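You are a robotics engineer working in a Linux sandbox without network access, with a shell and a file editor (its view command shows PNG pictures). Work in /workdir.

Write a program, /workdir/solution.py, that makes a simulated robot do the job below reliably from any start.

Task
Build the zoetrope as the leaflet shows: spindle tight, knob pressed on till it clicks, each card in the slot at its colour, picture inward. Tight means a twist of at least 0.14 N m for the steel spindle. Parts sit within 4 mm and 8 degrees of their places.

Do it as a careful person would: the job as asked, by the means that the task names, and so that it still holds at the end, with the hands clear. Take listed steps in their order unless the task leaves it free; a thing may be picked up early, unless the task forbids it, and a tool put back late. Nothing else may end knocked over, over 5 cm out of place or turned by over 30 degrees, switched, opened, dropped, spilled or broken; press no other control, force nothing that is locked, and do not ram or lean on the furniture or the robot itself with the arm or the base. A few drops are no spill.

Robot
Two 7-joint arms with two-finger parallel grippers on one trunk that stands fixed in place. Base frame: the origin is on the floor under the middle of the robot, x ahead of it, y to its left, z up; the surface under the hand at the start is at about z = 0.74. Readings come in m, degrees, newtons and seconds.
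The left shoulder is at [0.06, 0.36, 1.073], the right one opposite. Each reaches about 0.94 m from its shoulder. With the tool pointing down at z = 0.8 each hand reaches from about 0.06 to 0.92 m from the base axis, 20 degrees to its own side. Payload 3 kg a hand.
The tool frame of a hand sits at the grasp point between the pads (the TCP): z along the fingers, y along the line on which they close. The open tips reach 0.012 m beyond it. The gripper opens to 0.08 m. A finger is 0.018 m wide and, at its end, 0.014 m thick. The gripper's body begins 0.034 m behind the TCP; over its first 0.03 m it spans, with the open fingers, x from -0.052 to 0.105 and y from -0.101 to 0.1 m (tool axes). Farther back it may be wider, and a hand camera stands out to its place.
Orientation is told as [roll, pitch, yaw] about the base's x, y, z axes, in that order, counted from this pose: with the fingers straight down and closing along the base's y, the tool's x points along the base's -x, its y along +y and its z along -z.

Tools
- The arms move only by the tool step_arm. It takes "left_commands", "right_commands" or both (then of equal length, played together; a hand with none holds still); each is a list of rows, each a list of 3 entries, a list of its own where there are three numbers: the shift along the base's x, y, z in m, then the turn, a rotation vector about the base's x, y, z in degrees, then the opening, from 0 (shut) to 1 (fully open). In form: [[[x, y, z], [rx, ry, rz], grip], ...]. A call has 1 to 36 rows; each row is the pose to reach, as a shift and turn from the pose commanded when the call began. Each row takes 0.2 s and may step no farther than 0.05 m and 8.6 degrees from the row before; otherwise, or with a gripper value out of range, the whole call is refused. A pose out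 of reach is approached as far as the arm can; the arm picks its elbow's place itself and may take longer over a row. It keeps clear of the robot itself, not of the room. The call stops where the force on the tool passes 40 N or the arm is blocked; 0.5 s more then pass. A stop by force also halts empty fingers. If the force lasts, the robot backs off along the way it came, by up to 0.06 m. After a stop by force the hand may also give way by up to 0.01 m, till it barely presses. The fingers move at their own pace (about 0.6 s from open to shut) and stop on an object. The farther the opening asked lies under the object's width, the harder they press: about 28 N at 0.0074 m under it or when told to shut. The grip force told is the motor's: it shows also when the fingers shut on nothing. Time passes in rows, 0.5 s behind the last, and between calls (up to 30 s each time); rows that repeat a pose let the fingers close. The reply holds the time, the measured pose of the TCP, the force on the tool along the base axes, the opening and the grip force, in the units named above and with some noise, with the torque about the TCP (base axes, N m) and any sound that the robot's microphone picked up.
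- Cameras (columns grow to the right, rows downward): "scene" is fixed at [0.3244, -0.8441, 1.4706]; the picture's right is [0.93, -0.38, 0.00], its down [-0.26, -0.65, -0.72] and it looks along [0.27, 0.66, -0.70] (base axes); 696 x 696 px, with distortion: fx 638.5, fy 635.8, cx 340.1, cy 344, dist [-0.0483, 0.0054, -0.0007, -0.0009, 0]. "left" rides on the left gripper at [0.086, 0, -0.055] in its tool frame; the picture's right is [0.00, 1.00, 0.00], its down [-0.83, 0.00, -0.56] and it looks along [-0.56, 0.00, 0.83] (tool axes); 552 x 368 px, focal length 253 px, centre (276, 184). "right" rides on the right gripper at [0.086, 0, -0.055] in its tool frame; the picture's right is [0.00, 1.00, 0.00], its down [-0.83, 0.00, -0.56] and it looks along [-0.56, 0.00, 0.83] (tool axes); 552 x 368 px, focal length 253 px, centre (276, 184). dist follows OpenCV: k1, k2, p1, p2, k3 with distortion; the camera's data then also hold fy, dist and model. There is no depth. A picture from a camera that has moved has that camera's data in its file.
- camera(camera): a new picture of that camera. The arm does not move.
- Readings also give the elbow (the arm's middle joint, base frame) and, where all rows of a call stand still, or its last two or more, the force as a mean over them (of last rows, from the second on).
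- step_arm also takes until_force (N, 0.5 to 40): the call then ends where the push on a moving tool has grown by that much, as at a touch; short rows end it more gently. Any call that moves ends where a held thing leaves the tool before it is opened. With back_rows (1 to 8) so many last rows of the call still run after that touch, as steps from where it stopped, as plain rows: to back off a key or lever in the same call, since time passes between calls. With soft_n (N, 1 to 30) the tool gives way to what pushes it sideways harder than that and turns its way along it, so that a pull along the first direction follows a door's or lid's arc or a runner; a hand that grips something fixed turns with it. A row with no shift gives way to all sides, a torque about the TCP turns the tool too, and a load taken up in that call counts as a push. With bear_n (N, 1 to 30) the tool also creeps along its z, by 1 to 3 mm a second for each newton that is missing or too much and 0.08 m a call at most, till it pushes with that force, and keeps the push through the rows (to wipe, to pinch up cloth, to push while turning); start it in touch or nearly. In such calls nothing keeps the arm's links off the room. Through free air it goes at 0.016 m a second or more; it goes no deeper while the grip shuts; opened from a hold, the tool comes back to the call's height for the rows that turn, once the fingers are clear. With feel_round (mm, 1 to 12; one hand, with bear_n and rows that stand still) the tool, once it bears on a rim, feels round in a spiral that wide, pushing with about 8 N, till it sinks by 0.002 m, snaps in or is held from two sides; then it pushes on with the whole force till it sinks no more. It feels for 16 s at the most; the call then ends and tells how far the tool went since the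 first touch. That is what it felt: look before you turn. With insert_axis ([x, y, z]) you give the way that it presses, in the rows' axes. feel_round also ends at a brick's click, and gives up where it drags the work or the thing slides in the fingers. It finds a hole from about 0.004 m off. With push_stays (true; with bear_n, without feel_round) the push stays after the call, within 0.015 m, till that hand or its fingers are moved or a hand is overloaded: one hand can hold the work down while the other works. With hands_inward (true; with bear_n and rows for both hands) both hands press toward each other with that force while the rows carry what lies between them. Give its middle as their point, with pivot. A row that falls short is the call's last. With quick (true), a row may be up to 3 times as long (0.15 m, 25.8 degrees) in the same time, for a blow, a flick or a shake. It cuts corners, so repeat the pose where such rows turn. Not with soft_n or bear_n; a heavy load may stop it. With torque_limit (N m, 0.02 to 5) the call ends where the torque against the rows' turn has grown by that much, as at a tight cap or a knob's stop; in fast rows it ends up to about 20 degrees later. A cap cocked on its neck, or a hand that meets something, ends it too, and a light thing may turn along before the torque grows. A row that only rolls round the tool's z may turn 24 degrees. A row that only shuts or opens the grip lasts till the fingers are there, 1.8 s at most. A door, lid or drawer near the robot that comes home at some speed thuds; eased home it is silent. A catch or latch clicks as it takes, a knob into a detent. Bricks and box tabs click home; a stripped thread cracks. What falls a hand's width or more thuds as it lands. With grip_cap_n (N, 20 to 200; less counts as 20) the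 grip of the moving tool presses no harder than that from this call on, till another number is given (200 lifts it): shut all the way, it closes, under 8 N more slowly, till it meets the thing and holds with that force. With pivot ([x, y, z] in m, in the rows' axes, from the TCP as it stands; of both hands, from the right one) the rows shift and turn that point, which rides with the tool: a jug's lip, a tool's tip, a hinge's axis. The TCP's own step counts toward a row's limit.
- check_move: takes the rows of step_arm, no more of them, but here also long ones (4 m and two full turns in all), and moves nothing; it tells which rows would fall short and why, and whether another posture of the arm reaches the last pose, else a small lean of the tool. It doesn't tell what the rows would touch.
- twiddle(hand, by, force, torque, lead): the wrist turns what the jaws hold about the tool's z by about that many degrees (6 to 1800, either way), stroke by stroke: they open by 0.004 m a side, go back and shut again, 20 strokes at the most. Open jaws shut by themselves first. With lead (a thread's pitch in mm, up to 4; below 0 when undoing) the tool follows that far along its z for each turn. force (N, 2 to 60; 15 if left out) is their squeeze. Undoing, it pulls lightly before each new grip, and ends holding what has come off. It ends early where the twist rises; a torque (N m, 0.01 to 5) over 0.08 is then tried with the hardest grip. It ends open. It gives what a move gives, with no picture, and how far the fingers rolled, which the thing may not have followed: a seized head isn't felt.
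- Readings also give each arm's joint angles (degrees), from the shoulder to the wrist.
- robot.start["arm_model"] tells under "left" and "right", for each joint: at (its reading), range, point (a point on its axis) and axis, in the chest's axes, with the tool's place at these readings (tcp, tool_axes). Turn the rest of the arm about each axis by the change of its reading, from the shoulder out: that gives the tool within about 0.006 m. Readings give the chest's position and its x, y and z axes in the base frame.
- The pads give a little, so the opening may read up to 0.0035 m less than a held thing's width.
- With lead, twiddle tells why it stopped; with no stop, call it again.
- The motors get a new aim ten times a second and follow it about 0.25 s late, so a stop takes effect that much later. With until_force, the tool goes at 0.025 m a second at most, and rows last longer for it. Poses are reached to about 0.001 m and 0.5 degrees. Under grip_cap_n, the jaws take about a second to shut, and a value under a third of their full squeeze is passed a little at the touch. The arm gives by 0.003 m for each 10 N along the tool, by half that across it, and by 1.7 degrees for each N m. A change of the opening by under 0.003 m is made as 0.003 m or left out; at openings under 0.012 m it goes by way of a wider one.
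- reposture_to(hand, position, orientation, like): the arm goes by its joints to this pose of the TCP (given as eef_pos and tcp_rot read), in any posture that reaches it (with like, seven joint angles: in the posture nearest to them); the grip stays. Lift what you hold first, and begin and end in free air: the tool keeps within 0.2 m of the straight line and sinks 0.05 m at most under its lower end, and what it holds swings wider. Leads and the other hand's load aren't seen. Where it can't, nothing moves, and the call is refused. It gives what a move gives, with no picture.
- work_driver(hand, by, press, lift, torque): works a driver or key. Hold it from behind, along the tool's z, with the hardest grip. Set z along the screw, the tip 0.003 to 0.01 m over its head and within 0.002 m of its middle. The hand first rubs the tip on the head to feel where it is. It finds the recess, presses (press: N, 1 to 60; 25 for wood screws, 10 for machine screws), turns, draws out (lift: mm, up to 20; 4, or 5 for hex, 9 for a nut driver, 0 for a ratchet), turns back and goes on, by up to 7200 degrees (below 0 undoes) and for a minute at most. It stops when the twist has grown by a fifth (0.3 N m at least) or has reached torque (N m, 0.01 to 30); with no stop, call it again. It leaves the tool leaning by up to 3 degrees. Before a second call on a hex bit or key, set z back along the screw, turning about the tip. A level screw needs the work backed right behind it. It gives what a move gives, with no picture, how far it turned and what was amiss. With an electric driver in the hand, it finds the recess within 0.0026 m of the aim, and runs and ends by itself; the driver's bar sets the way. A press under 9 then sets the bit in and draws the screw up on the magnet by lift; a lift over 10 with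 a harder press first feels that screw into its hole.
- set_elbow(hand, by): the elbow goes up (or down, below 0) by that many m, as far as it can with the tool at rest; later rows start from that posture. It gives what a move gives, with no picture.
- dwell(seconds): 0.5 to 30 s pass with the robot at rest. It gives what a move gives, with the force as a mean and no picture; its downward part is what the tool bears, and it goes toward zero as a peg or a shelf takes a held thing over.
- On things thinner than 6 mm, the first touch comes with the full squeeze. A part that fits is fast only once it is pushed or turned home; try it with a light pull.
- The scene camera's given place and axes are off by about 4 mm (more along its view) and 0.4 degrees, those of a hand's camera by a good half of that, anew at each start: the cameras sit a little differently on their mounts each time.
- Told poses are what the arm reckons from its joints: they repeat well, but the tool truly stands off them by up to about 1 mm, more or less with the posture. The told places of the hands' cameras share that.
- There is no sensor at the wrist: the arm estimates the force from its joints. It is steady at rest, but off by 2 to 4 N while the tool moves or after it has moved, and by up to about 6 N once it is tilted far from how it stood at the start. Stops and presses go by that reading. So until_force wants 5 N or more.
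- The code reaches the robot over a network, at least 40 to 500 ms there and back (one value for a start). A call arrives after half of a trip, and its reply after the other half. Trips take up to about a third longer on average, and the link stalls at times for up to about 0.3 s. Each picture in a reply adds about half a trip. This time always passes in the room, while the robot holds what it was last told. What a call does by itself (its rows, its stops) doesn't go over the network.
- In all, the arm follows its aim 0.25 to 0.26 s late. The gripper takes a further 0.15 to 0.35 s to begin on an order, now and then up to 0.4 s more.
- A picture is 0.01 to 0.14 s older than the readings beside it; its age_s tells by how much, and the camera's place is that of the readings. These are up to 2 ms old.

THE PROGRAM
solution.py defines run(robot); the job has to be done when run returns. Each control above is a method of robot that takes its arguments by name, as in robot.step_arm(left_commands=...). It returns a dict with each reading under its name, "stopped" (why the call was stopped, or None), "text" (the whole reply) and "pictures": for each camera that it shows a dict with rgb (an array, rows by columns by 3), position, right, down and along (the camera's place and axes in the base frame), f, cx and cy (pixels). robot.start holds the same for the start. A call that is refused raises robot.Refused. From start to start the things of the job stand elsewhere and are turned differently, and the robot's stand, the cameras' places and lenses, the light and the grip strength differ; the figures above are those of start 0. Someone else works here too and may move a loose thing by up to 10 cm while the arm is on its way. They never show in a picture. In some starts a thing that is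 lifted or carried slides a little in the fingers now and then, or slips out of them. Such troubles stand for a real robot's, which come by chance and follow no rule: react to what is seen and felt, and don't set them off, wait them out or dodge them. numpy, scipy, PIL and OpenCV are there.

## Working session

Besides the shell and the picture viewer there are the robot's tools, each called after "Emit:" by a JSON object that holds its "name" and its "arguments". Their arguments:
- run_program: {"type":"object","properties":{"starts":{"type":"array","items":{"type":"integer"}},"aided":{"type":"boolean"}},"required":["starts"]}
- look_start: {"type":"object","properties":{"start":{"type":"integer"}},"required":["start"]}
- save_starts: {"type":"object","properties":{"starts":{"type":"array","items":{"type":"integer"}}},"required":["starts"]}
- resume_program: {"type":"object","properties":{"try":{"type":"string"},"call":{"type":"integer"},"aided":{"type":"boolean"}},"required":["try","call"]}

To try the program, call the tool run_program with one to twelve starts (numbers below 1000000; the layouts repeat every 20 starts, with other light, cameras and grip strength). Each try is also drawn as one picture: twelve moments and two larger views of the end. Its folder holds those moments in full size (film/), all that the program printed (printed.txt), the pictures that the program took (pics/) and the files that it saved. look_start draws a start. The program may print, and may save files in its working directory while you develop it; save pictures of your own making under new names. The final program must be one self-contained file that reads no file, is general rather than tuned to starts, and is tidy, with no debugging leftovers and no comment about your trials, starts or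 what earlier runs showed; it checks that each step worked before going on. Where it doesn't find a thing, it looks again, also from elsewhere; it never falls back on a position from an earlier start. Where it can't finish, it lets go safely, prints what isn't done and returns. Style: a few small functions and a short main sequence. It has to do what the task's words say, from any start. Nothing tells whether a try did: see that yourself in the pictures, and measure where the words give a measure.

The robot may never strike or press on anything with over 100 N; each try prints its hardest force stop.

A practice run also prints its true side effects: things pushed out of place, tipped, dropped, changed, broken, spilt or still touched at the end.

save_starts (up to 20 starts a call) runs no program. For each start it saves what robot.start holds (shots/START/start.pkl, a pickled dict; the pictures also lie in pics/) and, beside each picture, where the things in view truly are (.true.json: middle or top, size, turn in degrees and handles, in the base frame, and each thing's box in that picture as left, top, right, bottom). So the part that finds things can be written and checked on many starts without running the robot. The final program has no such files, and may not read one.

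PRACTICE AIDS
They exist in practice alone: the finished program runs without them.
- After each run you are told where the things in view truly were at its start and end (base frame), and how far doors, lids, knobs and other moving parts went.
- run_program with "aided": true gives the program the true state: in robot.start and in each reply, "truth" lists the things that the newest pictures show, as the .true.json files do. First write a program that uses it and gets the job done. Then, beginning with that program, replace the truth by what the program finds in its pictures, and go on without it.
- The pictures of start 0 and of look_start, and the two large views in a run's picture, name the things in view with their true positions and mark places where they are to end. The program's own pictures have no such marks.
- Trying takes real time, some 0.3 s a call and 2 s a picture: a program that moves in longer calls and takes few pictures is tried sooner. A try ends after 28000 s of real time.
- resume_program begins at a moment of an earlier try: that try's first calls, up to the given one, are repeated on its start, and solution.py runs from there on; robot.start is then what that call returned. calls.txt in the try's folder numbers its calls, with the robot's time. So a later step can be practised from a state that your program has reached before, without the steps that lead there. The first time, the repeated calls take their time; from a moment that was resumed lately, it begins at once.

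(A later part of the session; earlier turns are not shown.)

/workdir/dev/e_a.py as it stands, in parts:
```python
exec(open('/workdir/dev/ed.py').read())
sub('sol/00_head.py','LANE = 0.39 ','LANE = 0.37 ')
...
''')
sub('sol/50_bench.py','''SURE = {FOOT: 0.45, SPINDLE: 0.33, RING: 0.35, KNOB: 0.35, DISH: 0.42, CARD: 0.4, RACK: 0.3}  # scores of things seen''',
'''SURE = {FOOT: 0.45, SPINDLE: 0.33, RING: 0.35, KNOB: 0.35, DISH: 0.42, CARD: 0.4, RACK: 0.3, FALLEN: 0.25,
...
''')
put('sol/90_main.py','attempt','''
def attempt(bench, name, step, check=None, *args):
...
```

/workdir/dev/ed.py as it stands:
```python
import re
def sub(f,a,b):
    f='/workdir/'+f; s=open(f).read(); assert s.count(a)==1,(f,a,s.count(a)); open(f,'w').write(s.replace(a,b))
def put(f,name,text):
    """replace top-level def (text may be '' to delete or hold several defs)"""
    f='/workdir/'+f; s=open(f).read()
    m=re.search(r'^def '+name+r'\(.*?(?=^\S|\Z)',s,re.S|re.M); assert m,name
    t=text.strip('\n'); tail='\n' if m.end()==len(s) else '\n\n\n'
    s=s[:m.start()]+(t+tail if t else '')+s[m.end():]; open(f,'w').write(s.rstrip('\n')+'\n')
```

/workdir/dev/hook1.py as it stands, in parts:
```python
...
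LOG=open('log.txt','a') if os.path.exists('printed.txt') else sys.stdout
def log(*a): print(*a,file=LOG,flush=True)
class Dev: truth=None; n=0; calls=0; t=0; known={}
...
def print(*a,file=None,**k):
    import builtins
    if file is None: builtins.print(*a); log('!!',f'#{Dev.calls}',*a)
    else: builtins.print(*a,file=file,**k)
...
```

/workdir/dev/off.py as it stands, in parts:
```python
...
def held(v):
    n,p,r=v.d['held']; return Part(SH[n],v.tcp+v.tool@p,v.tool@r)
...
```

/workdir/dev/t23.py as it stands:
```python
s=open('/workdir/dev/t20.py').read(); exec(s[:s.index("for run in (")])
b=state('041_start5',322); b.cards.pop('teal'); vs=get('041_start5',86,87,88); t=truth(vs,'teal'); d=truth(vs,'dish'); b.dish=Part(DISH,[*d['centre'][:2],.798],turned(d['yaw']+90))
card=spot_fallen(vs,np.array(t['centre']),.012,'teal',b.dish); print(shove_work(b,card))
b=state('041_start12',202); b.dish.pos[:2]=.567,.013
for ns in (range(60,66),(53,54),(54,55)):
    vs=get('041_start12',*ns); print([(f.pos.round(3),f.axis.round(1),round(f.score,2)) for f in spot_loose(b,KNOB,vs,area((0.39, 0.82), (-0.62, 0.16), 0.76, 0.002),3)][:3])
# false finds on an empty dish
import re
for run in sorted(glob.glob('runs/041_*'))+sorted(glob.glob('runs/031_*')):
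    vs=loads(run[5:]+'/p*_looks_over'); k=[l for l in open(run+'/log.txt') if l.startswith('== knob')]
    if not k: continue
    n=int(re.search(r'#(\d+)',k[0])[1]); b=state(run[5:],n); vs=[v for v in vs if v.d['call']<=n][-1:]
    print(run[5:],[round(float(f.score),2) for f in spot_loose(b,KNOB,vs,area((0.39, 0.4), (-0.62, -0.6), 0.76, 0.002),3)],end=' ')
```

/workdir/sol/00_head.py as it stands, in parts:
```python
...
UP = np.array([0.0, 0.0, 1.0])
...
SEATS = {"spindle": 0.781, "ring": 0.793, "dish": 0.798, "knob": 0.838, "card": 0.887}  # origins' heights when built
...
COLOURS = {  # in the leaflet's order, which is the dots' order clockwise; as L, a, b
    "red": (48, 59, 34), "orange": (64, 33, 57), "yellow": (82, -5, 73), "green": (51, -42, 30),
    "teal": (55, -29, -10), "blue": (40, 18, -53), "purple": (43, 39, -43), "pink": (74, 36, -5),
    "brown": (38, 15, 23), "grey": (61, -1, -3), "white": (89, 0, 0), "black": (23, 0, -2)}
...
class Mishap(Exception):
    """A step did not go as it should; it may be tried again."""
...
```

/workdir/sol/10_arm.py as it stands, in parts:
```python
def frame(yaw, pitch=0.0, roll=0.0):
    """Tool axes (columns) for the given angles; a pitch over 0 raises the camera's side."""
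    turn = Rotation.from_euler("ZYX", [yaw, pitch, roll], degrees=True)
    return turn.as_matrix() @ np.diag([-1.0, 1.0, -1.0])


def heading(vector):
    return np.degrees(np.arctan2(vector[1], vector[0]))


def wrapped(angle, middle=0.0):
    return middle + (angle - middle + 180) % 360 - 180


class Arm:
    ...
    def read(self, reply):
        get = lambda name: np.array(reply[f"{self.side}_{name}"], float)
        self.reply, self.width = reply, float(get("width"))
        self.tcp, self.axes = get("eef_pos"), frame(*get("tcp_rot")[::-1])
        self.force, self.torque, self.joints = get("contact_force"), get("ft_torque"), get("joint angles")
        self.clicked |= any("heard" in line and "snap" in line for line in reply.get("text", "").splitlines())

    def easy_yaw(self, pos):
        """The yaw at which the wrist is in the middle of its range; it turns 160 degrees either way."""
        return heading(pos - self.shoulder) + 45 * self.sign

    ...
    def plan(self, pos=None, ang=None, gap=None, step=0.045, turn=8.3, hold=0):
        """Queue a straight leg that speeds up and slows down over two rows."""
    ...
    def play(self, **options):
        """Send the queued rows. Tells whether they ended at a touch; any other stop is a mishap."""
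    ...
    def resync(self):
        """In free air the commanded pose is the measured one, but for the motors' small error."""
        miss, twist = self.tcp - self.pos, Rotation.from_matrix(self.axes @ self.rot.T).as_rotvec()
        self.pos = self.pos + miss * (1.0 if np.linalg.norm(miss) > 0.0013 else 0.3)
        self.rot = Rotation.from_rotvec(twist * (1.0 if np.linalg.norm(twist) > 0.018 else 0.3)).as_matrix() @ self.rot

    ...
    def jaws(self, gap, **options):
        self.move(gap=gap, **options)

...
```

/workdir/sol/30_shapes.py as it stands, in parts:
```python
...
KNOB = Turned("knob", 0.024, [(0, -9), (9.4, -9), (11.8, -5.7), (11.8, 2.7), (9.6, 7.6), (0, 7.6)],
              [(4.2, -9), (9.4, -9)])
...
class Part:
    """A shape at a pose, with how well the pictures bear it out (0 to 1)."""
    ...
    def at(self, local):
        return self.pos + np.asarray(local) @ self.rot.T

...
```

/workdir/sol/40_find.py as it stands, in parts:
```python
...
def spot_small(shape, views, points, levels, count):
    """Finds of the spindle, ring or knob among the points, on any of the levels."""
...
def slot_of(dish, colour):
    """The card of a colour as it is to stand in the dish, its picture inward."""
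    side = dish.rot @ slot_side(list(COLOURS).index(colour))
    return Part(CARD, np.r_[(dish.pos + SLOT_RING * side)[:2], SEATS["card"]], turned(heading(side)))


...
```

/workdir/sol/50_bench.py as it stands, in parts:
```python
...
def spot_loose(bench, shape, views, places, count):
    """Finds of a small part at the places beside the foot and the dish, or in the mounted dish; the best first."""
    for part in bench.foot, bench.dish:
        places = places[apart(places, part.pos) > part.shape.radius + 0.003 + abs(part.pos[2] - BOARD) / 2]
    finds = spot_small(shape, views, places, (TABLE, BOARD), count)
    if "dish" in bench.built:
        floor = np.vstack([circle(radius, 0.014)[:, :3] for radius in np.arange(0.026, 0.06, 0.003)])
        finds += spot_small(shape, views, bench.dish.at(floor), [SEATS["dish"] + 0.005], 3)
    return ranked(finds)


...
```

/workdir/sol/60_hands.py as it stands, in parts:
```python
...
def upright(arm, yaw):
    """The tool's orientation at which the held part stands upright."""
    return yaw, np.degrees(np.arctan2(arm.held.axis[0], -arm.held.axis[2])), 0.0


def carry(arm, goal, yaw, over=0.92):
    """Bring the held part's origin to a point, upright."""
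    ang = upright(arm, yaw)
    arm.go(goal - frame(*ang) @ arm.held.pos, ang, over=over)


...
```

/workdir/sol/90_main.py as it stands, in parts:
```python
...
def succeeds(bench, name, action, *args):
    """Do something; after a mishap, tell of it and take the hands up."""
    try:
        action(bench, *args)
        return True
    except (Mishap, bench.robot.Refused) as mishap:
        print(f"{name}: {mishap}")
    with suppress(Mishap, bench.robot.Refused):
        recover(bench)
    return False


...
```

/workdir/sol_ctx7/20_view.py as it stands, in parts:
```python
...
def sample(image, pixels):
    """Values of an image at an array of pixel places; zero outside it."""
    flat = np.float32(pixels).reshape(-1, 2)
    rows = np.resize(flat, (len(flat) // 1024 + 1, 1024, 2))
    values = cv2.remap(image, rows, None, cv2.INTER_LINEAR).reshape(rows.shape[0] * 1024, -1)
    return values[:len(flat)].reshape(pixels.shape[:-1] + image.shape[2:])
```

```bash
cd /workdir; cat > /tmp/e.py <<'EOF'
exec(open('/workdir/dev/ed.py').read())
sub('sol/50_bench.py',"""        finds += spot_small(shape, views, bench.dish.at(floor), [SEATS["dish"] + 0.005], 3)
""","""        for find in spot_small(shape, views, bench.dish.at(floor), [SEATS["dish"] + 0.005], 3):
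            finds.append(Part(shape, find.pos, find.rot, 0.65 * find.score))  # the dots look much like a knob
""")
EOF
python /tmp/e.py; timeout 500 python dev/t23.py; cat dev/x7.py
```

```text
   go left [0.588 0.098 0.812] [-66. -47.   0.]
   touch [0.619 0.027 0.812]
True
[(array([0.591, 0.037, 0.812]), array([ 0.,  0., -1.]), np.float64(0.44)), (array([ 0.581, -0.043,  0.815]), array([ 1. , -0.2, -0.1]), np.float64(0.31)), (array([0.55 , 0.064, 0.815]), array([0.3, 0.9, 0.4]), np.float64(0.3))]
[(array([0.591, 0.038, 0.812]), array([ 0.,  0., -1.]), np.float64(0.44)), (array([ 0.579, -0.043,  0.816]), array([0.5, 0.9, 0.1]), np.float64(0.28)), (array([0.552, 0.066, 0.814]), array([ 0.4,  0.8, -0.4]), np.float64(0.27))]
[(array([0.59 , 0.037, 0.812]), array([ 0.,  0., -1.]), np.float64(0.42)), (array([ 0.581, -0.044,  0.812]), array([0., 0., 1.]), np.float64(0.3)), (array([0.553, 0.066, 0.814]), array([-0.2,  1. , -0.2]), np.float64(0.27))]
041_start0 [0.34, 0.32, 0.31] 041_start11 [0.33, 0.32, 0.29] 041_start12 [0.35, 0.32, 0.27] 041_start13 [0.34, 0.33, 0.32, 0.0] 041_start14 [0.38, 0.32, 0.28] 041_start5 [0.35, 0.33, 0.33] 041_start6 [0.37, 0.3, 0.29] 041_start8 [0.38, 0.31, 0.31] 031_start1 [0.36, 0.33, 0.31] 031_start10 [0.33, 0.32, 0.25] 031_start17 [0.35, 0.33, 0.28] 031_start18 [0.34, 0.33, 0.32] 031_start19 [0.34, 0.34, 0.32] 031_start4 [0.33, 0.31, 0.29] 031_start7 [0.34, 0.31, 0.27] 031_start9 [0.34, 0.33, 0.33] 
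def _run(robot):
    b=Bench(robot); Dev.bench=b; a=b.left; p0=a.tcp.copy(); o0=list(robot.start['left_tcp_rot']); j0=list(a.joints); log(p0,o0,j0)
    def tryit(pos,ang,like=True):
        pos=np.array(pos); bearing=heading(pos-a.shoulder); k=dict(like=[bearing*a.sign,20,0,120,0,50,(bearing-ang[0])*a.sign]) if like else {}
        try: r=robot.reposture_to(hand='left',position=list(pos),orientation=list(np.r_[ang,0,0][:3][::-1]),**k)
        except robot.Refused as e: log('REFUSED',pos,ang,like,e); return False
        log('ok',pos,ang,like); return True
    def back():
        for _ in range(3):
            try: robot.reposture_to(hand='left',position=list(p0),orientation=o0,like=j0); return
            except robot.Refused as e: log('back refused')
        robot.reposture_to(hand='left',position=list(p0+[0,.13,-.02]),orientation=o0,like=j0); robot.reposture_to(hand='left',position=list(p0),orientation=o0,like=j0)
    for pos,ang,like in [([.55,.12,1.04],[0],1),([.55,.12,1.04],[0],1),([.55,.12,1.04],[0],0),([.55,.12,1.1],[0],1),([.55,.12,1.0],[0],1),([.5,.2,1.0],[0],1),([.55,.12,1.04],[-45],1),([.55,.12,1.04],[-90],1),([.55,.12,1.0],[-90],1),([.55,.05,1.0],[-90],1),([.6,.05,1.04],[-90],1),([.38,.38,.99],[0],1)]:
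        if tryit(pos,ang,like): back()
```

```bash
cd /workdir; cat > /tmp/e.py <<'EOF'
exec(open('/workdir/dev/ed.py').read())
sub('sol/90_main.py',"except (Mishap, bench.robot.Refused) as mishap:","except (Mishap, ValueError, bench.robot.Refused) as mishap:  # a fit to no edges at all is a ValueError")
sub('dev/hook1.py',"    if file is None: builtins.print(*a); log('!!',f'#{Dev.calls}',*a)","    if sys.exc_info()[0] and issubclass(sys.exc_info()[0],ValueError) and not issubclass(sys.exc_info()[0],Dev.robot.Refused): LOG.write(traceback.format_exc())\n    if file is None: builtins.print(*a); log('!!',f'#{Dev.calls}',*a)")
EOF
python /tmp/e.py
cat > dev/x8.py <<'EOF'

# practice harness: drops only on some starts
import random
class Drops(dict):
    def get(s,k,d):
        if k not in s:
            r=random.Random(k); s[k]={c:r.random() for c in r.sample(list(COLOURS),2)} if k in CARD_DROPS else {}
        return s[k]
DROPS=Drops(); CARD_DROPS=(5,); KNOB_DROPS={32:(.0,.04),28:(-.035,-.03)}
_fetch_card=fetch_card
def fetch_card(b,colour):
    arm=_fetch_card(b,colour); share=DROPS.get(Dev.start,{}).pop(colour,None)
    if share is None: return arm
    slot=slot_of(b.dish,colour); yaw=wrapped(heading(slot.rot[:, 0]) - 90 * np.sign(arm.held.rot[1, 0]), arm.easy_yaw(slot.pos))
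    ang=np.array(upright(arm,yaw)); pos=slot.pos+.035*UP-frame(*ang)@arm.held.pos
    arm.plan([*arm.pos[:2],.98]).plan([*pos[:2],.98],ang).plan(pos,hold=1)
    n=len(arm.queue); k=int(2+share*(n-5))
    arm.queue=[(p,a,g if i<k else .013) for i,(p,a,g) in enumerate(arm.queue)][:k+4]
    arm.play(); arm.held=None; arm.resync(); arm.jaws(0.0); log('DROP',colour,k,n,arm.tcp)
    raise Mishap('test drop')
_over_base=over_base
def over_base(b,arm,height,yaw):
    if arm.held.shape is KNOB and Dev.start in KNOB_DROPS:
        carry(arm,b.foot.pos*[1,1,0]+[*KNOB_DROPS.pop(Dev.start),.87],yaw); arm.jaws(.035); arm.held=None; arm.jaws(0.0); log('DROP knob'); raise Mishap('test drop')
    return _over_base(b,arm,height,yaw)
EOF
dev/mk3.sh dev/x8.py
```

```text
(no output)
```

Emit:
{"name": "run_program", "arguments": {"starts": [2,23,37,21,24,32,28,5], "aided": true}}

```text
start 2: the program ran to its end; ended at 1080 s after 481 calls; force stops 0; side effects: none; picture: runs/043_start2/film.png
truly, at the start (base frame, m): zoetrope foot middle [0.578, 0.03, 0.757], turned 92.0 degrees; brass bearing ring middle [0.501, -0.237, 0.763], turned 30.0 degrees; red zoetrope card middle [0.537, 0.466, 0.788], turned -99.0 degrees; orange zoetrope card middle [0.58, 0.314, 0.788], turned -99.0 degrees; yellow zoetrope card middle [0.722, 0.364, 0.788], turned -99.0 degrees; green zoetrope card middle [0.603, 0.456, 0.788], turned -99.0 degrees; teal zoetrope card middle [0.646, 0.303, 0.788], turned -99.0 degrees; blue zoetrope card middle [0.526, 0.395, 0.788], turned -99.0 degrees; purple zoetrope card middle [0.668, 0.446, 0.788], turned -99.0 degrees; pink zoetrope card middle [0.711, 0.293, 0.788], turned -99.0 degrees; brown zoetrope card middle [0.592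, 0.385, 0.788], turned -99.0 degrees; grey zoetrope card middle [0.733, 0.436, 0.788], turned -99.0 degrees; white zoetrope card middle [0.515, 0.324, 0.788], turned -99.0 degrees; black zoetrope card middle [0.657, 0.375, 0.788], turned -99.0 degrees; slotted zoetrope dish middle [0.687, -0.39, 0.773], turned -18.0 degrees; steel spindle middle [0.546, -0.167, 0.758], turned 98.0 degrees
truly, at the end (base frame, m): zoetrope foot middle [0.578, 0.03, 0.757], turned 91.0 degrees; red zoetrope card middle [0.597, 0.103, 0.845], turned -14.0 degrees; orange zoetrope card middle [0.636, 0.088, 0.845], turned -44.0 degrees; yellow zoetrope card middle [0.658, 0.052, 0.845], turned -74.0 degrees; green zoetrope card middle [0.658, 0.009, 0.845], turned -104.0 degrees; teal zoetrope card middle [0.637, -0.028, 0.845], turned -134.0 degrees; blue zoetrope card middle [0.601, -0.05, 0.845], turned -164.0 degrees; purple zoetrope card middle [0.56, -0.044, 0.845], turned 166.0 degrees; pink zoetrope card middle [0.522, -0.03, 0.845], turned 136.0 degrees; brown zoetrope card middle [0.503, 0.008, 0.845], turned 106.0 degrees; grey zoetrope card middle [0.505, 0.048, 0.845], turned 76.0 degrees; white zoetrope card middle [0.524, 0.082, 0.845], turned 46.0 degrees; black zoetrope card middle [0.557, 0.104, 0.845], turned 16.0 degrees; slotted zoetrope dish middle [0.579, 0.029, 0.813], turned -14.0 degrees; spindle knob middle [0.578, 0.03, 0.838], turned 101.0 degrees; zoetrope parts board middle [0.606, -0.318, 0.749], turned -100.0 degrees
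The zoetrope is built.

start 23: the program ran to its end; ended at 942 s after 478 calls; force stops 0; side effects: none; picture: runs/043_start23/film.png
truly, at the start (base frame, m): zoetrope foot middle [0.658, -0.058, 0.757], turned -113.0 degrees; brass bearing ring middle [0.527, -0.386, 0.763], turned -100.0 degrees; red zoetrope card middle [0.567, 0.307, 0.788], turned -83.0 degrees; orange zoetrope card middle [0.649, 0.172, 0.788], turned -83.0 degrees; yellow zoetrope card middle [0.772, 0.259, 0.788], turned -83.0 degrees; green zoetrope card middle [0.632, 0.315, 0.788], turned -83.0 degrees; teal zoetrope card middle [0.715, 0.179, 0.788], turned -83.0 degrees; blue zoetrope card middle [0.575, 0.235, 0.788], turned -83.0 degrees; purple zoetrope card middle [0.698, 0.322, 0.788], turned -83.0 degrees; pink zoetrope card middle [0.78, 0.187, 0.788], turned -83.0 degrees; brown zoetrope card middle [0.641, 0.243, 0.788], turned -83.0 degrees; grey zoetrope card middle [0.763, 0.33, 0.788], turned -83.0 degrees; white zoetrope card middle [0.584, 0.164, 0.788], turned -83.0 degrees; black zoetrope card middle [0.706, 0.251, 0.788], turned -83.0 degrees; slotted zoetrope dish middle [0.702, -0.289, 0.773], turned 72.0 degrees; steel spindle middle [0.53, -0.264, 0.761], turned 99.0 degrees
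truly, at the end (base frame, m): zoetrope foot middle [0.623, -0.02, 0.757], turned -115.0 degrees; red zoetrope card middle [0.642, 0.053, 0.845], turned -14.0 degrees; orange zoetrope card middle [0.681, 0.039, 0.845], turned -44.0 degrees; yellow zoetrope card middle [0.702, 0.002, 0.845], turned -74.0 degrees; green zoetrope card middle [0.703, -0.04, 0.845], turned -104.0 degrees; teal zoetrope card middle [0.682, -0.077, 0.845], turned -134.0 degrees; blue zoetrope card middle [0.646, -0.099, 0.845], turned -164.0 degrees; purple zoetrope card middle [0.603, -0.1, 0.845], turned 166.0 degrees; pink zoetrope card middle [0.566, -0.079, 0.845], turned 136.0 degrees; brown zoetrope card middle [0.544, -0.043, 0.845], turned 106.0 degrees; grey zoetrope card middle [0.545, 0.0, 0.845], turned 76.0 degrees; white zoetrope card middle [0.569, 0.033, 0.845], turned 46.0 degrees; black zoetrope card middle [0.603, 0.055, 0.845], turned 16.0 degrees; slotted zoetrope dish middle [0.623, -0.02, 0.813], turned -14.0 degrees; spindle knob middle [0.623, -0.02, 0.838], turned -31.0 degrees; zoetrope parts board middle [0.671, -0.39, 0.749], turned -89.0 degrees
The zoetrope is built.

start 37: the program ran to its end; ended at 925 s after 488 calls; force stops 0; side effects: none; picture: runs/043_start37/film.png
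truly, at the start (base frame, m): zoetrope foot middle [0.672, 0.056, 0.757], turned -1.0 degrees; brass bearing ring middle [0.588, -0.419, 0.763], turned -44.0 degrees; red zoetrope card middle [0.552, 0.454, 0.788], turned -109.0 degrees; orange zoetrope card middle [0.569, 0.296, 0.788], turned -109.0 degrees; yellow zoetrope card middle [0.717, 0.322, 0.788], turned -109.0 degrees; green zoetrope card middle [0.615, 0.433, 0.788], turned -109.0 degrees; teal zoetrope card middle [0.631, 0.275, 0.788], turned -109.0 degrees; blue zoetrope card middle [0.529, 0.386, 0.788], turned -109.0 degrees; purple zoetrope card middle [0.677, 0.412, 0.788], turned -109.0 degrees; pink zoetrope card middle [0.694, 0.254, 0.788], turned -109.0 degrees; brown zoetrope card middle [0.592, 0.365, 0.788], turned -109.0 degrees; grey zoetrope card middle [0.74, 0.391, 0.788], turned -109.0 degrees; white zoetrope card middle [0.506, 0.318, 0.788], turned -109.0 degrees; black zoetrope card middle [0.654, 0.344, 0.788], turned -109.0 degrees; slotted zoetrope dish middle [0.721, -0.309, 0.773], turned -3.0 degrees; steel spindle middle [0.571, -0.166, 0.76], turned 101.0 degrees
truly, at the end (base frame, m): zoetrope foot middle [0.642, 0.039, 0.757], turned -2.0 degrees; red zoetrope card middle [0.661, 0.113, 0.845], turned -14.0 degrees; orange zoetrope card middle [0.699, 0.098, 0.845], turned -44.0 degrees; yellow zoetrope card middle [0.715, 0.06, 0.845], turned -74.0 degrees; green zoetrope card middle [0.722, 0.019, 0.845], turned -104.0 degrees; teal zoetrope card middle [0.701, -0.018, 0.845], turned -134.0 degrees; blue zoetrope card middle [0.665, -0.04, 0.845], turned -164.0 degrees; purple zoetrope card middle [0.623, -0.041, 0.845], turned 166.0 degrees; pink zoetrope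 card middle [0.585, -0.02, 0.845], turned 136.0 degrees; brown zoetrope card middle [0.567, 0.017, 0.845], turned 106.0 degrees; grey zoetrope card middle [0.567, 0.057, 0.845], turned 76.0 degrees; white zoetrope card middle [0.586, 0.093, 0.845], turned 46.0 degrees; black zoetrope card middle [0.619, 0.118, 0.845], turned 16.0 degrees; slotted zoetrope dish middle [0.642, 0.039, 0.813], turned -14.0 degrees; spindle knob middle [0.642, 0.039, 0.838], turned 116.0 degrees; zoetrope card board middle [0.63, 0.352, 0.749], turned -109.0 degrees
dish: the dish is no longer where it was
dish: the dish is not in its place
The zoetrope is built.

start 21: the program ran to its end; ended at 876 s after 479 calls; force stops 0; side effects: none; picture: runs/043_start21/film.png
truly, at the start (base frame, m): zoetrope foot middle [0.659, -0.01, 0.757], turned -41.0 degrees; brass bearing ring middle [0.525, -0.258, 0.763], turned -75.0 degrees; red zoetrope card middle [0.516, 0.434, 0.788], turned -89.0 degrees; orange zoetrope card middle [0.585, 0.291, 0.788], turned -89.0 degrees; yellow zoetrope card middle [0.715, 0.366, 0.788], turned -89.0 degrees; green zoetrope card middle [0.582, 0.435, 0.788], turned -89.0 degrees; teal zoetrope card middle [0.651, 0.293, 0.788], turned -89.0 degrees; blue zoetrope card middle [0.517, 0.362, 0.788], turned -89.0 degrees; purple zoetrope card middle [0.648, 0.437, 0.788], turned -89.0 degrees; pink zoetrope card middle [0.717, 0.294, 0.788], turned -89.0 degrees; brown zoetrope card middle [0.583, 0.363, 0.788], turned -89.0 degrees; grey zoetrope card middle [0.714, 0.438, 0.788], turned -89.0 degrees; white zoetrope card middle [0.519, 0.29, 0.788], turned -89.0 degrees; black zoetrope card middle [0.649, 0.365, 0.788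], turned -89.0 degrees; slotted zoetrope dish middle [0.657, -0.335, 0.773], turned 0.0 degrees; steel spindle middle [0.526, -0.148, 0.751], turned -24.0 degrees
truly, at the end (base frame, m): zoetrope foot middle [0.659, -0.01, 0.757], turned -43.0 degrees; red zoetrope card middle [0.681, 0.064, 0.845], turned -16.0 degrees; orange zoetrope card middle [0.718, 0.046, 0.845], turned -46.0 degrees; yellow zoetrope card middle [0.739, 0.009, 0.845], turned -76.0 degrees; green zoetrope card middle [0.738, -0.033, 0.845], turned -106.0 degrees; teal zoetrope card middle [0.716, -0.07, 0.845], turned -136.0 degrees; blue zoetrope card middle [0.679, -0.09, 0.845], turned -166.0 degrees; purple zoetrope card middle [0.636, -0.089, 0.845], turned 164.0 degrees; pink zoetrope card middle [0.6, -0.068, 0.845], turned 134.0 degrees; brown zoetrope card middle [0.585, -0.029, 0.845], turned 104.0 degrees; grey zoetrope card middle [0.58, 0.012, 0.845], turned 74.0 degrees; white zoetrope card middle [0.605, 0.045, 0.845], turned 44.0 degrees; black zoetrope card middle [0.64, 0.065, 0.845], turned 14.0 degrees; slotted zoetrope dish middle [0.659, -0.01, 0.813], turned -16.0 degrees; spindle knob middle [0.659, -0.01, 0.838], turned -56.0 degrees; zoetrope card board middle [0.623, 0.364, 0.749], turned -89.0 degrees
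ring: the right arm stopped in row 6 (right hand): the held thing left the tool; the commanded pose is now the measured one
ring: the ring is not in its place
The zoetrope is built.

start 24: the program ran to its end; ended at 1136 s after 604 calls; force stops 0; side effects: none; picture: runs/043_start24/film.png
truly, at the start (base frame, m): zoetrope foot middle [0.651, -0.027, 0.757], turned -175.0 degrees; brass bearing ring middle [0.609, -0.154, 0.752], turned 171.0 degrees; red zoetrope card middle [0.505, 0.355, 0.788], turned -83.0 degrees; orange zoetrope card middle [0.587, 0.219, 0.788], turned -83.0 degrees; yellow zoetrope card middle [0.71, 0.306, 0.788], turned -83.0 degrees; green zoetrope card middle [0.571, 0.362, 0.788], turned -83.0 degrees; teal zoetrope card middle [0.653, 0.227, 0.788], turned -83.0 degrees; blue zoetrope card middle [0.514, 0.283, 0.788], turned -83.0 degrees; purple zoetrope card middle [0.637, 0.37, 0.788], turned -83.0 degrees; pink zoetrope card middle [0.718, 0.234, 0.788], turned -83.0 degrees; brown zoetrope card middle [0.579, 0.291, 0.788], turned -83.0 degrees; grey zoetrope card middle [0.702, 0.377, 0.788], turned -83.0 degrees; white zoetrope card middle [0.522, 0.212, 0.788], turned -83.0 degrees; black zoetrope card middle [0.645, 0.298, 0.788], turned -83.0 degrees; slotted zoetrope dish middle [0.693, -0.302, 0.773], turned -106.0 degrees; steel spindle middle [0.541, -0.136, 0.758], turned 90.0 degrees
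truly, at the end (base frame, m): zoetrope foot middle [0.652, -0.027, 0.757], turned -177.0 degrees; red zoetrope card middle [0.672, 0.046, 0.845], turned -15.0 degrees; orange zoetrope card middle [0.71, 0.032, 0.845], turned -45.0 degrees; yellow zoetrope card middle [0.732, -0.005, 0.845], turned -75.0 degrees; green zoetrope card middle [0.732, -0.047, 0.845], turned -105.0 degrees; teal zoetrope card middle [0.711, -0.085, 0.845], turned -135.0 degrees; blue zoetrope card middle [0.673, -0.1, 0.845], turned -165.0 degrees; purple zoetrope card middle [0.632, -0.107, 0.845], turned 165.0 degrees; pink zoetrope card middle [0.599, -0.081, 0.845], turned 135.0 degrees; brown zoetrope card middle [0.573, -0.049, 0.845], turned 105.0 degrees; grey zoetrope card middle [0.573, -0.006, 0.845], turned 75.0 degrees; white zoetrope card middle [0.594, 0.03, 0.845], turned 45.0 degrees; black zoetrope card middle [0.63, 0.052, 0.845], turned 15.0 degrees; slotted zoetrope dish middle [0.652, -0.027, 0.813], turned -15.0 degrees; spindle knob middle [0.652, -0.027, 0.838], turned -85.0 degrees; zoetrope parts board middle [0.602, -0.286, 0.749], turned -100.0 degrees
brown: the left arm stopped in row 7 (left hand): the held thing left the tool; the commanded pose is now the measured one
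brown: the brown card is not in its slot
The zoetrope is built.

start 32: the program ran to its end; ended at 919 s after 486 calls; force stops 0; side effects: none; picture: runs/043_start32/film.png
truly, at the start (base frame, m): zoetrope foot middle [0.567, 0.014, 0.757], turned 155.0 degrees; brass bearing ring middle [0.438, -0.396, 0.763], turned -16.0 degrees; red zoetrope card middle [0.508, 0.367, 0.788], turned -91.0 degrees; orange zoetrope card middle [0.571, 0.221, 0.788], turned -91.0 degrees; yellow zoetrope card middle [0.705, 0.29, 0.788], turned -91.0 degrees; green zoetrope card middle [0.574, 0.365, 0.788], turned -91.0 degrees; teal zoetrope card middle [0.637, 0.22, 0.788], turned -91.0 degrees; blue zoetrope card middle [0.507, 0.295, 0.788], turned -91.0 degrees; purple zoetrope card middle [0.64, 0.364, 0.788], turned -91.0 degrees; pink zoetrope card middle [0.703, 0.218, 0.788], turned -91.0 degrees; brown zoetrope card middle [0.573, 0.293, 0.788], turned -91.0 degrees; grey zoetrope card middle [0.706, 0.362, 0.788], turned -91.0 degrees; white zoetrope card middle [0.505, 0.223, 0.788], turned -91.0 degrees; black zoetrope card middle [0.639, 0.292, 0.788], turned -91.0 degrees; slotted zoetrope dish middle [0.697, -0.282, 0.773], turned -6.0 degrees; steel spindle middle [0.525, -0.237, 0.786], turned -107.0 degrees
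truly, at the end (base frame, m): zoetrope foot middle [0.568, 0.015, 0.757], turned 154.0 degrees; red zoetrope card middle [0.589, 0.094, 0.845], turned -15.0 degrees; orange zoetrope card middle [0.626, 0.073, 0.845], turned -45.0 degrees; yellow zoetrope card middle [0.647, 0.036, 0.845], turned -75.0 degrees; green zoetrope card middle [0.647, -0.007, 0.845], turned -105.0 degrees; teal zoetrope card middle [0.626, -0.043, 0.845], turned -135.0 degrees; blue zoetrope card middle [0.589, -0.065, 0.845], turned -165.0 degrees; purple zoetrope card middle [0.546, -0.064, 0.845], turned 165.0 degrees; pink zoetrope card middle [0.514, -0.039, 0.845], turned 135.0 degrees; brown zoetrope card middle [0.492, -0.005, 0.845], turned 105.0 degrees; grey zoetrope card middle [0.489, 0.037, 0.845], turned 75.0 degrees; white zoetrope card middle [0.51, 0.073, 0.845], turned 45.0 degrees; black zoetrope card middle [0.548, 0.09, 0.845], turned 15.0 degrees; slotted zoetrope dish middle [0.568, 0.015, 0.813], turned -15.0 degrees; spindle knob middle [0.568, 0.015, 0.838], turned -104.0 degrees; zoetrope parts board middle [0.612, -0.336, 0.749], turned -107.0 degrees
knob: test drop
knob: the knob is not in its place
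The zoetrope is built.

start 28: the program ran to its end; ended at 985 s after 506 calls; force stops 0; side effects: none; picture: runs/043_start28/film.png
truly, at the start (base frame, m): zoetrope foot middle [0.635, 0.064, 0.757], turned -48.0 degrees; brass bearing ring middle [0.503, -0.194, 0.763], turned -103.0 degrees; red zoetrope card middle [0.552, 0.434, 0.788], turned -100.0 degrees; orange zoetrope card middle [0.591, 0.28, 0.788], turned -100.0 degrees; yellow zoetrope card middle [0.734, 0.328, 0.788], turned -100.0 degrees; green zoetrope card middle [0.617, 0.422, 0.788], turned -100.0 degrees; teal zoetrope card middle [0.656, 0.268, 0.788], turned -100.0 degrees; blue zoetrope card middle [0.539, 0.363, 0.788], turned -100.0 degrees; purple zoetrope card middle [0.682, 0.41, 0.788], turned -100.0 degrees; pink zoetrope card middle [0.721, 0.257, 0.788], turned -100.0 degrees; brown zoetrope card middle [0.604, 0.351, 0.788], turned -100.0 degrees; grey zoetrope card middle [0.747, 0.399, 0.788], turned -100.0 degrees; white zoetrope card middle [0.526, 0.292, 0.788], turned -100.0 degrees; black zoetrope card middle [0.669, 0.339, 0.788], turned -100.0 degrees; slotted zoetrope dish middle [0.731, -0.375, 0.773], turned 32.0 degrees; steel spindle middle [0.522, -0.244, 0.786], turned -99.0 degrees
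truly, at the end (base frame, m): zoetrope foot middle [0.637, 0.064, 0.757], turned -49.0 degrees; red zoetrope card middle [0.659, 0.143, 0.845], turned -15.0 degrees; orange zoetrope card middle [0.695, 0.122, 0.845], turned -45.0 degrees; yellow zoetrope card middle [0.716, 0.085, 0.845], turned -75.0 degrees; green zoetrope card middle [0.716, 0.043, 0.845], turned -105.0 degrees; teal zoetrope card middle [0.695, 0.006, 0.845], turned -135.0 degrees; blue zoetrope card middle [0.658, -0.015, 0.845], turned -165.0 degrees; purple zoetrope card middle [0.616, -0.015, 0.845], turned 165.0 degrees; pink zoetrope card middle [0.579, 0.006, 0.845], turned 135.0 degrees; brown zoetrope card middle [0.558, 0.043, 0.845], turned 105.0 degrees; grey zoetrope card middle [0.564, 0.084, 0.845], turned 75.0 degrees; white zoetrope card middle [0.581, 0.12, 0.845], turned 45.0 degrees; black zoetrope card middle [0.618, 0.138, 0.845], turned 15.0 degrees; slotted zoetrope dish middle [0.637, 0.064, 0.813], turned -15.0 degrees; spindle knob middle [0.637, 0.064, 0.838], turned 85.0 degrees; zoetrope parts board middle [0.622, -0.33, 0.749], turned -99.0 degrees
dish: the right arm stopped in row 4 (right hand): the held thing left the tool; the commanded pose is now the measured one
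dish: the dish is not in its place
knob: test drop
knob: the knob is not in its place
The zoetrope is built.

start 5: the program ran to its end; ended at 2589 s after 1231 calls; force stops 0; side effects: none; picture: runs/043_start5/film.png
truly, at the start (base frame, m): zoetrope foot middle [0.668, -0.032, 0.757], turned -171.0 degrees; brass bearing ring middle [0.702, -0.328, 0.763], turned 107.0 degrees; red zoetrope card middle [0.523, 0.33, 0.788], turned -94.0 degrees; orange zoetrope card middle [0.58, 0.182, 0.788], turned -94.0 degrees; yellow zoetrope card middle [0.716, 0.246, 0.788], turned -94.0 degrees; green zoetrope card middle [0.589, 0.326, 0.788], turned -94.0 degrees; teal zoetrope card middle [0.646, 0.178, 0.788], turned -94.0 degrees; blue zoetrope card middle [0.519, 0.258, 0.788], turned -94.0 degrees; purple zoetrope card middle [0.655, 0.322, 0.788], turned -94.0 degrees; pink zoetrope card middle [0.712, 0.174, 0.788], turned -94.0 degrees; brown zoetrope card middle [0.585, 0.254, 0.788], turned -94.0 degrees; grey zoetrope card middle [0.721, 0.318, 0.788], turned -94.0 degrees; white zoetrope card middle [0.514, 0.186, 0.788], turned -94.0 degrees; black zoetrope card middle [0.651, 0.25, 0.788], turned -94.0 degrees; slotted zoetrope dish middle [0.626, -0.459, 0.773], turned -110.0 degrees; steel spindle middle [0.55, -0.288, 0.786], turned -119.0 degrees
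truly, at the end (base frame, m): zoetrope foot middle [0.64, -0.114, 0.757], turned -175.0 degrees; red zoetrope card middle [0.66, -0.034, 0.845], turned -14.0 degrees; orange zoetrope card middle [0.698, -0.055, 0.845], turned -44.0 degrees; yellow zoetrope card middle [0.719, -0.092, 0.845], turned -74.0 degrees; green zoetrope card middle [0.719, -0.134, 0.845], turned -104.0 degrees; teal zoetrope card middle [0.696, -0.168, 0.845], turned -134.0 degrees; blue zoetrope card middle [0.663, -0.192, 0.845], turned -164.0 degrees; purple zoetrope card middle [0.621, -0.187, 0.845], turned 166.0 degrees; pink zoetrope card middle [0.582, -0.172, 0.845], turned 136.0 degrees; brown zoetrope card middle [0.567, -0.134, 0.845], turned 106.0 degrees; grey zoetrope card middle [0.35, 0.169, 0.741], turned 174.0 degrees; white zoetrope card middle [0.583, -0.059, 0.845], turned 46.0 degrees; black zoetrope card middle [0.618, -0.034, 0.845], turned 16.0 degrees; slotted zoetrope dish middle [0.64, -0.113, 0.813], turned -14.0 degrees; spindle knob middle [0.64, -0.114, 0.838], turned 179.0 degrees; zoetrope parts board middle [0.613, -0.404, 0.749], turned -119.0 degrees
teal: test drop
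teal: the teal card is not in its slot
teal: the fallen card is not to be got at
grey: test drop
grey: the grey card is not in its slot
grey: the grey card is not in its slot
grey: the card does not come the right way up
grey: the card does not come the right way up
grey: the card does not come the right way up
grey: the card does not come the right way up
grey: the left arm does not reach
grey: the grey card is not in its slot
grey: the left arm does not reach
The zoetrope is built.
```

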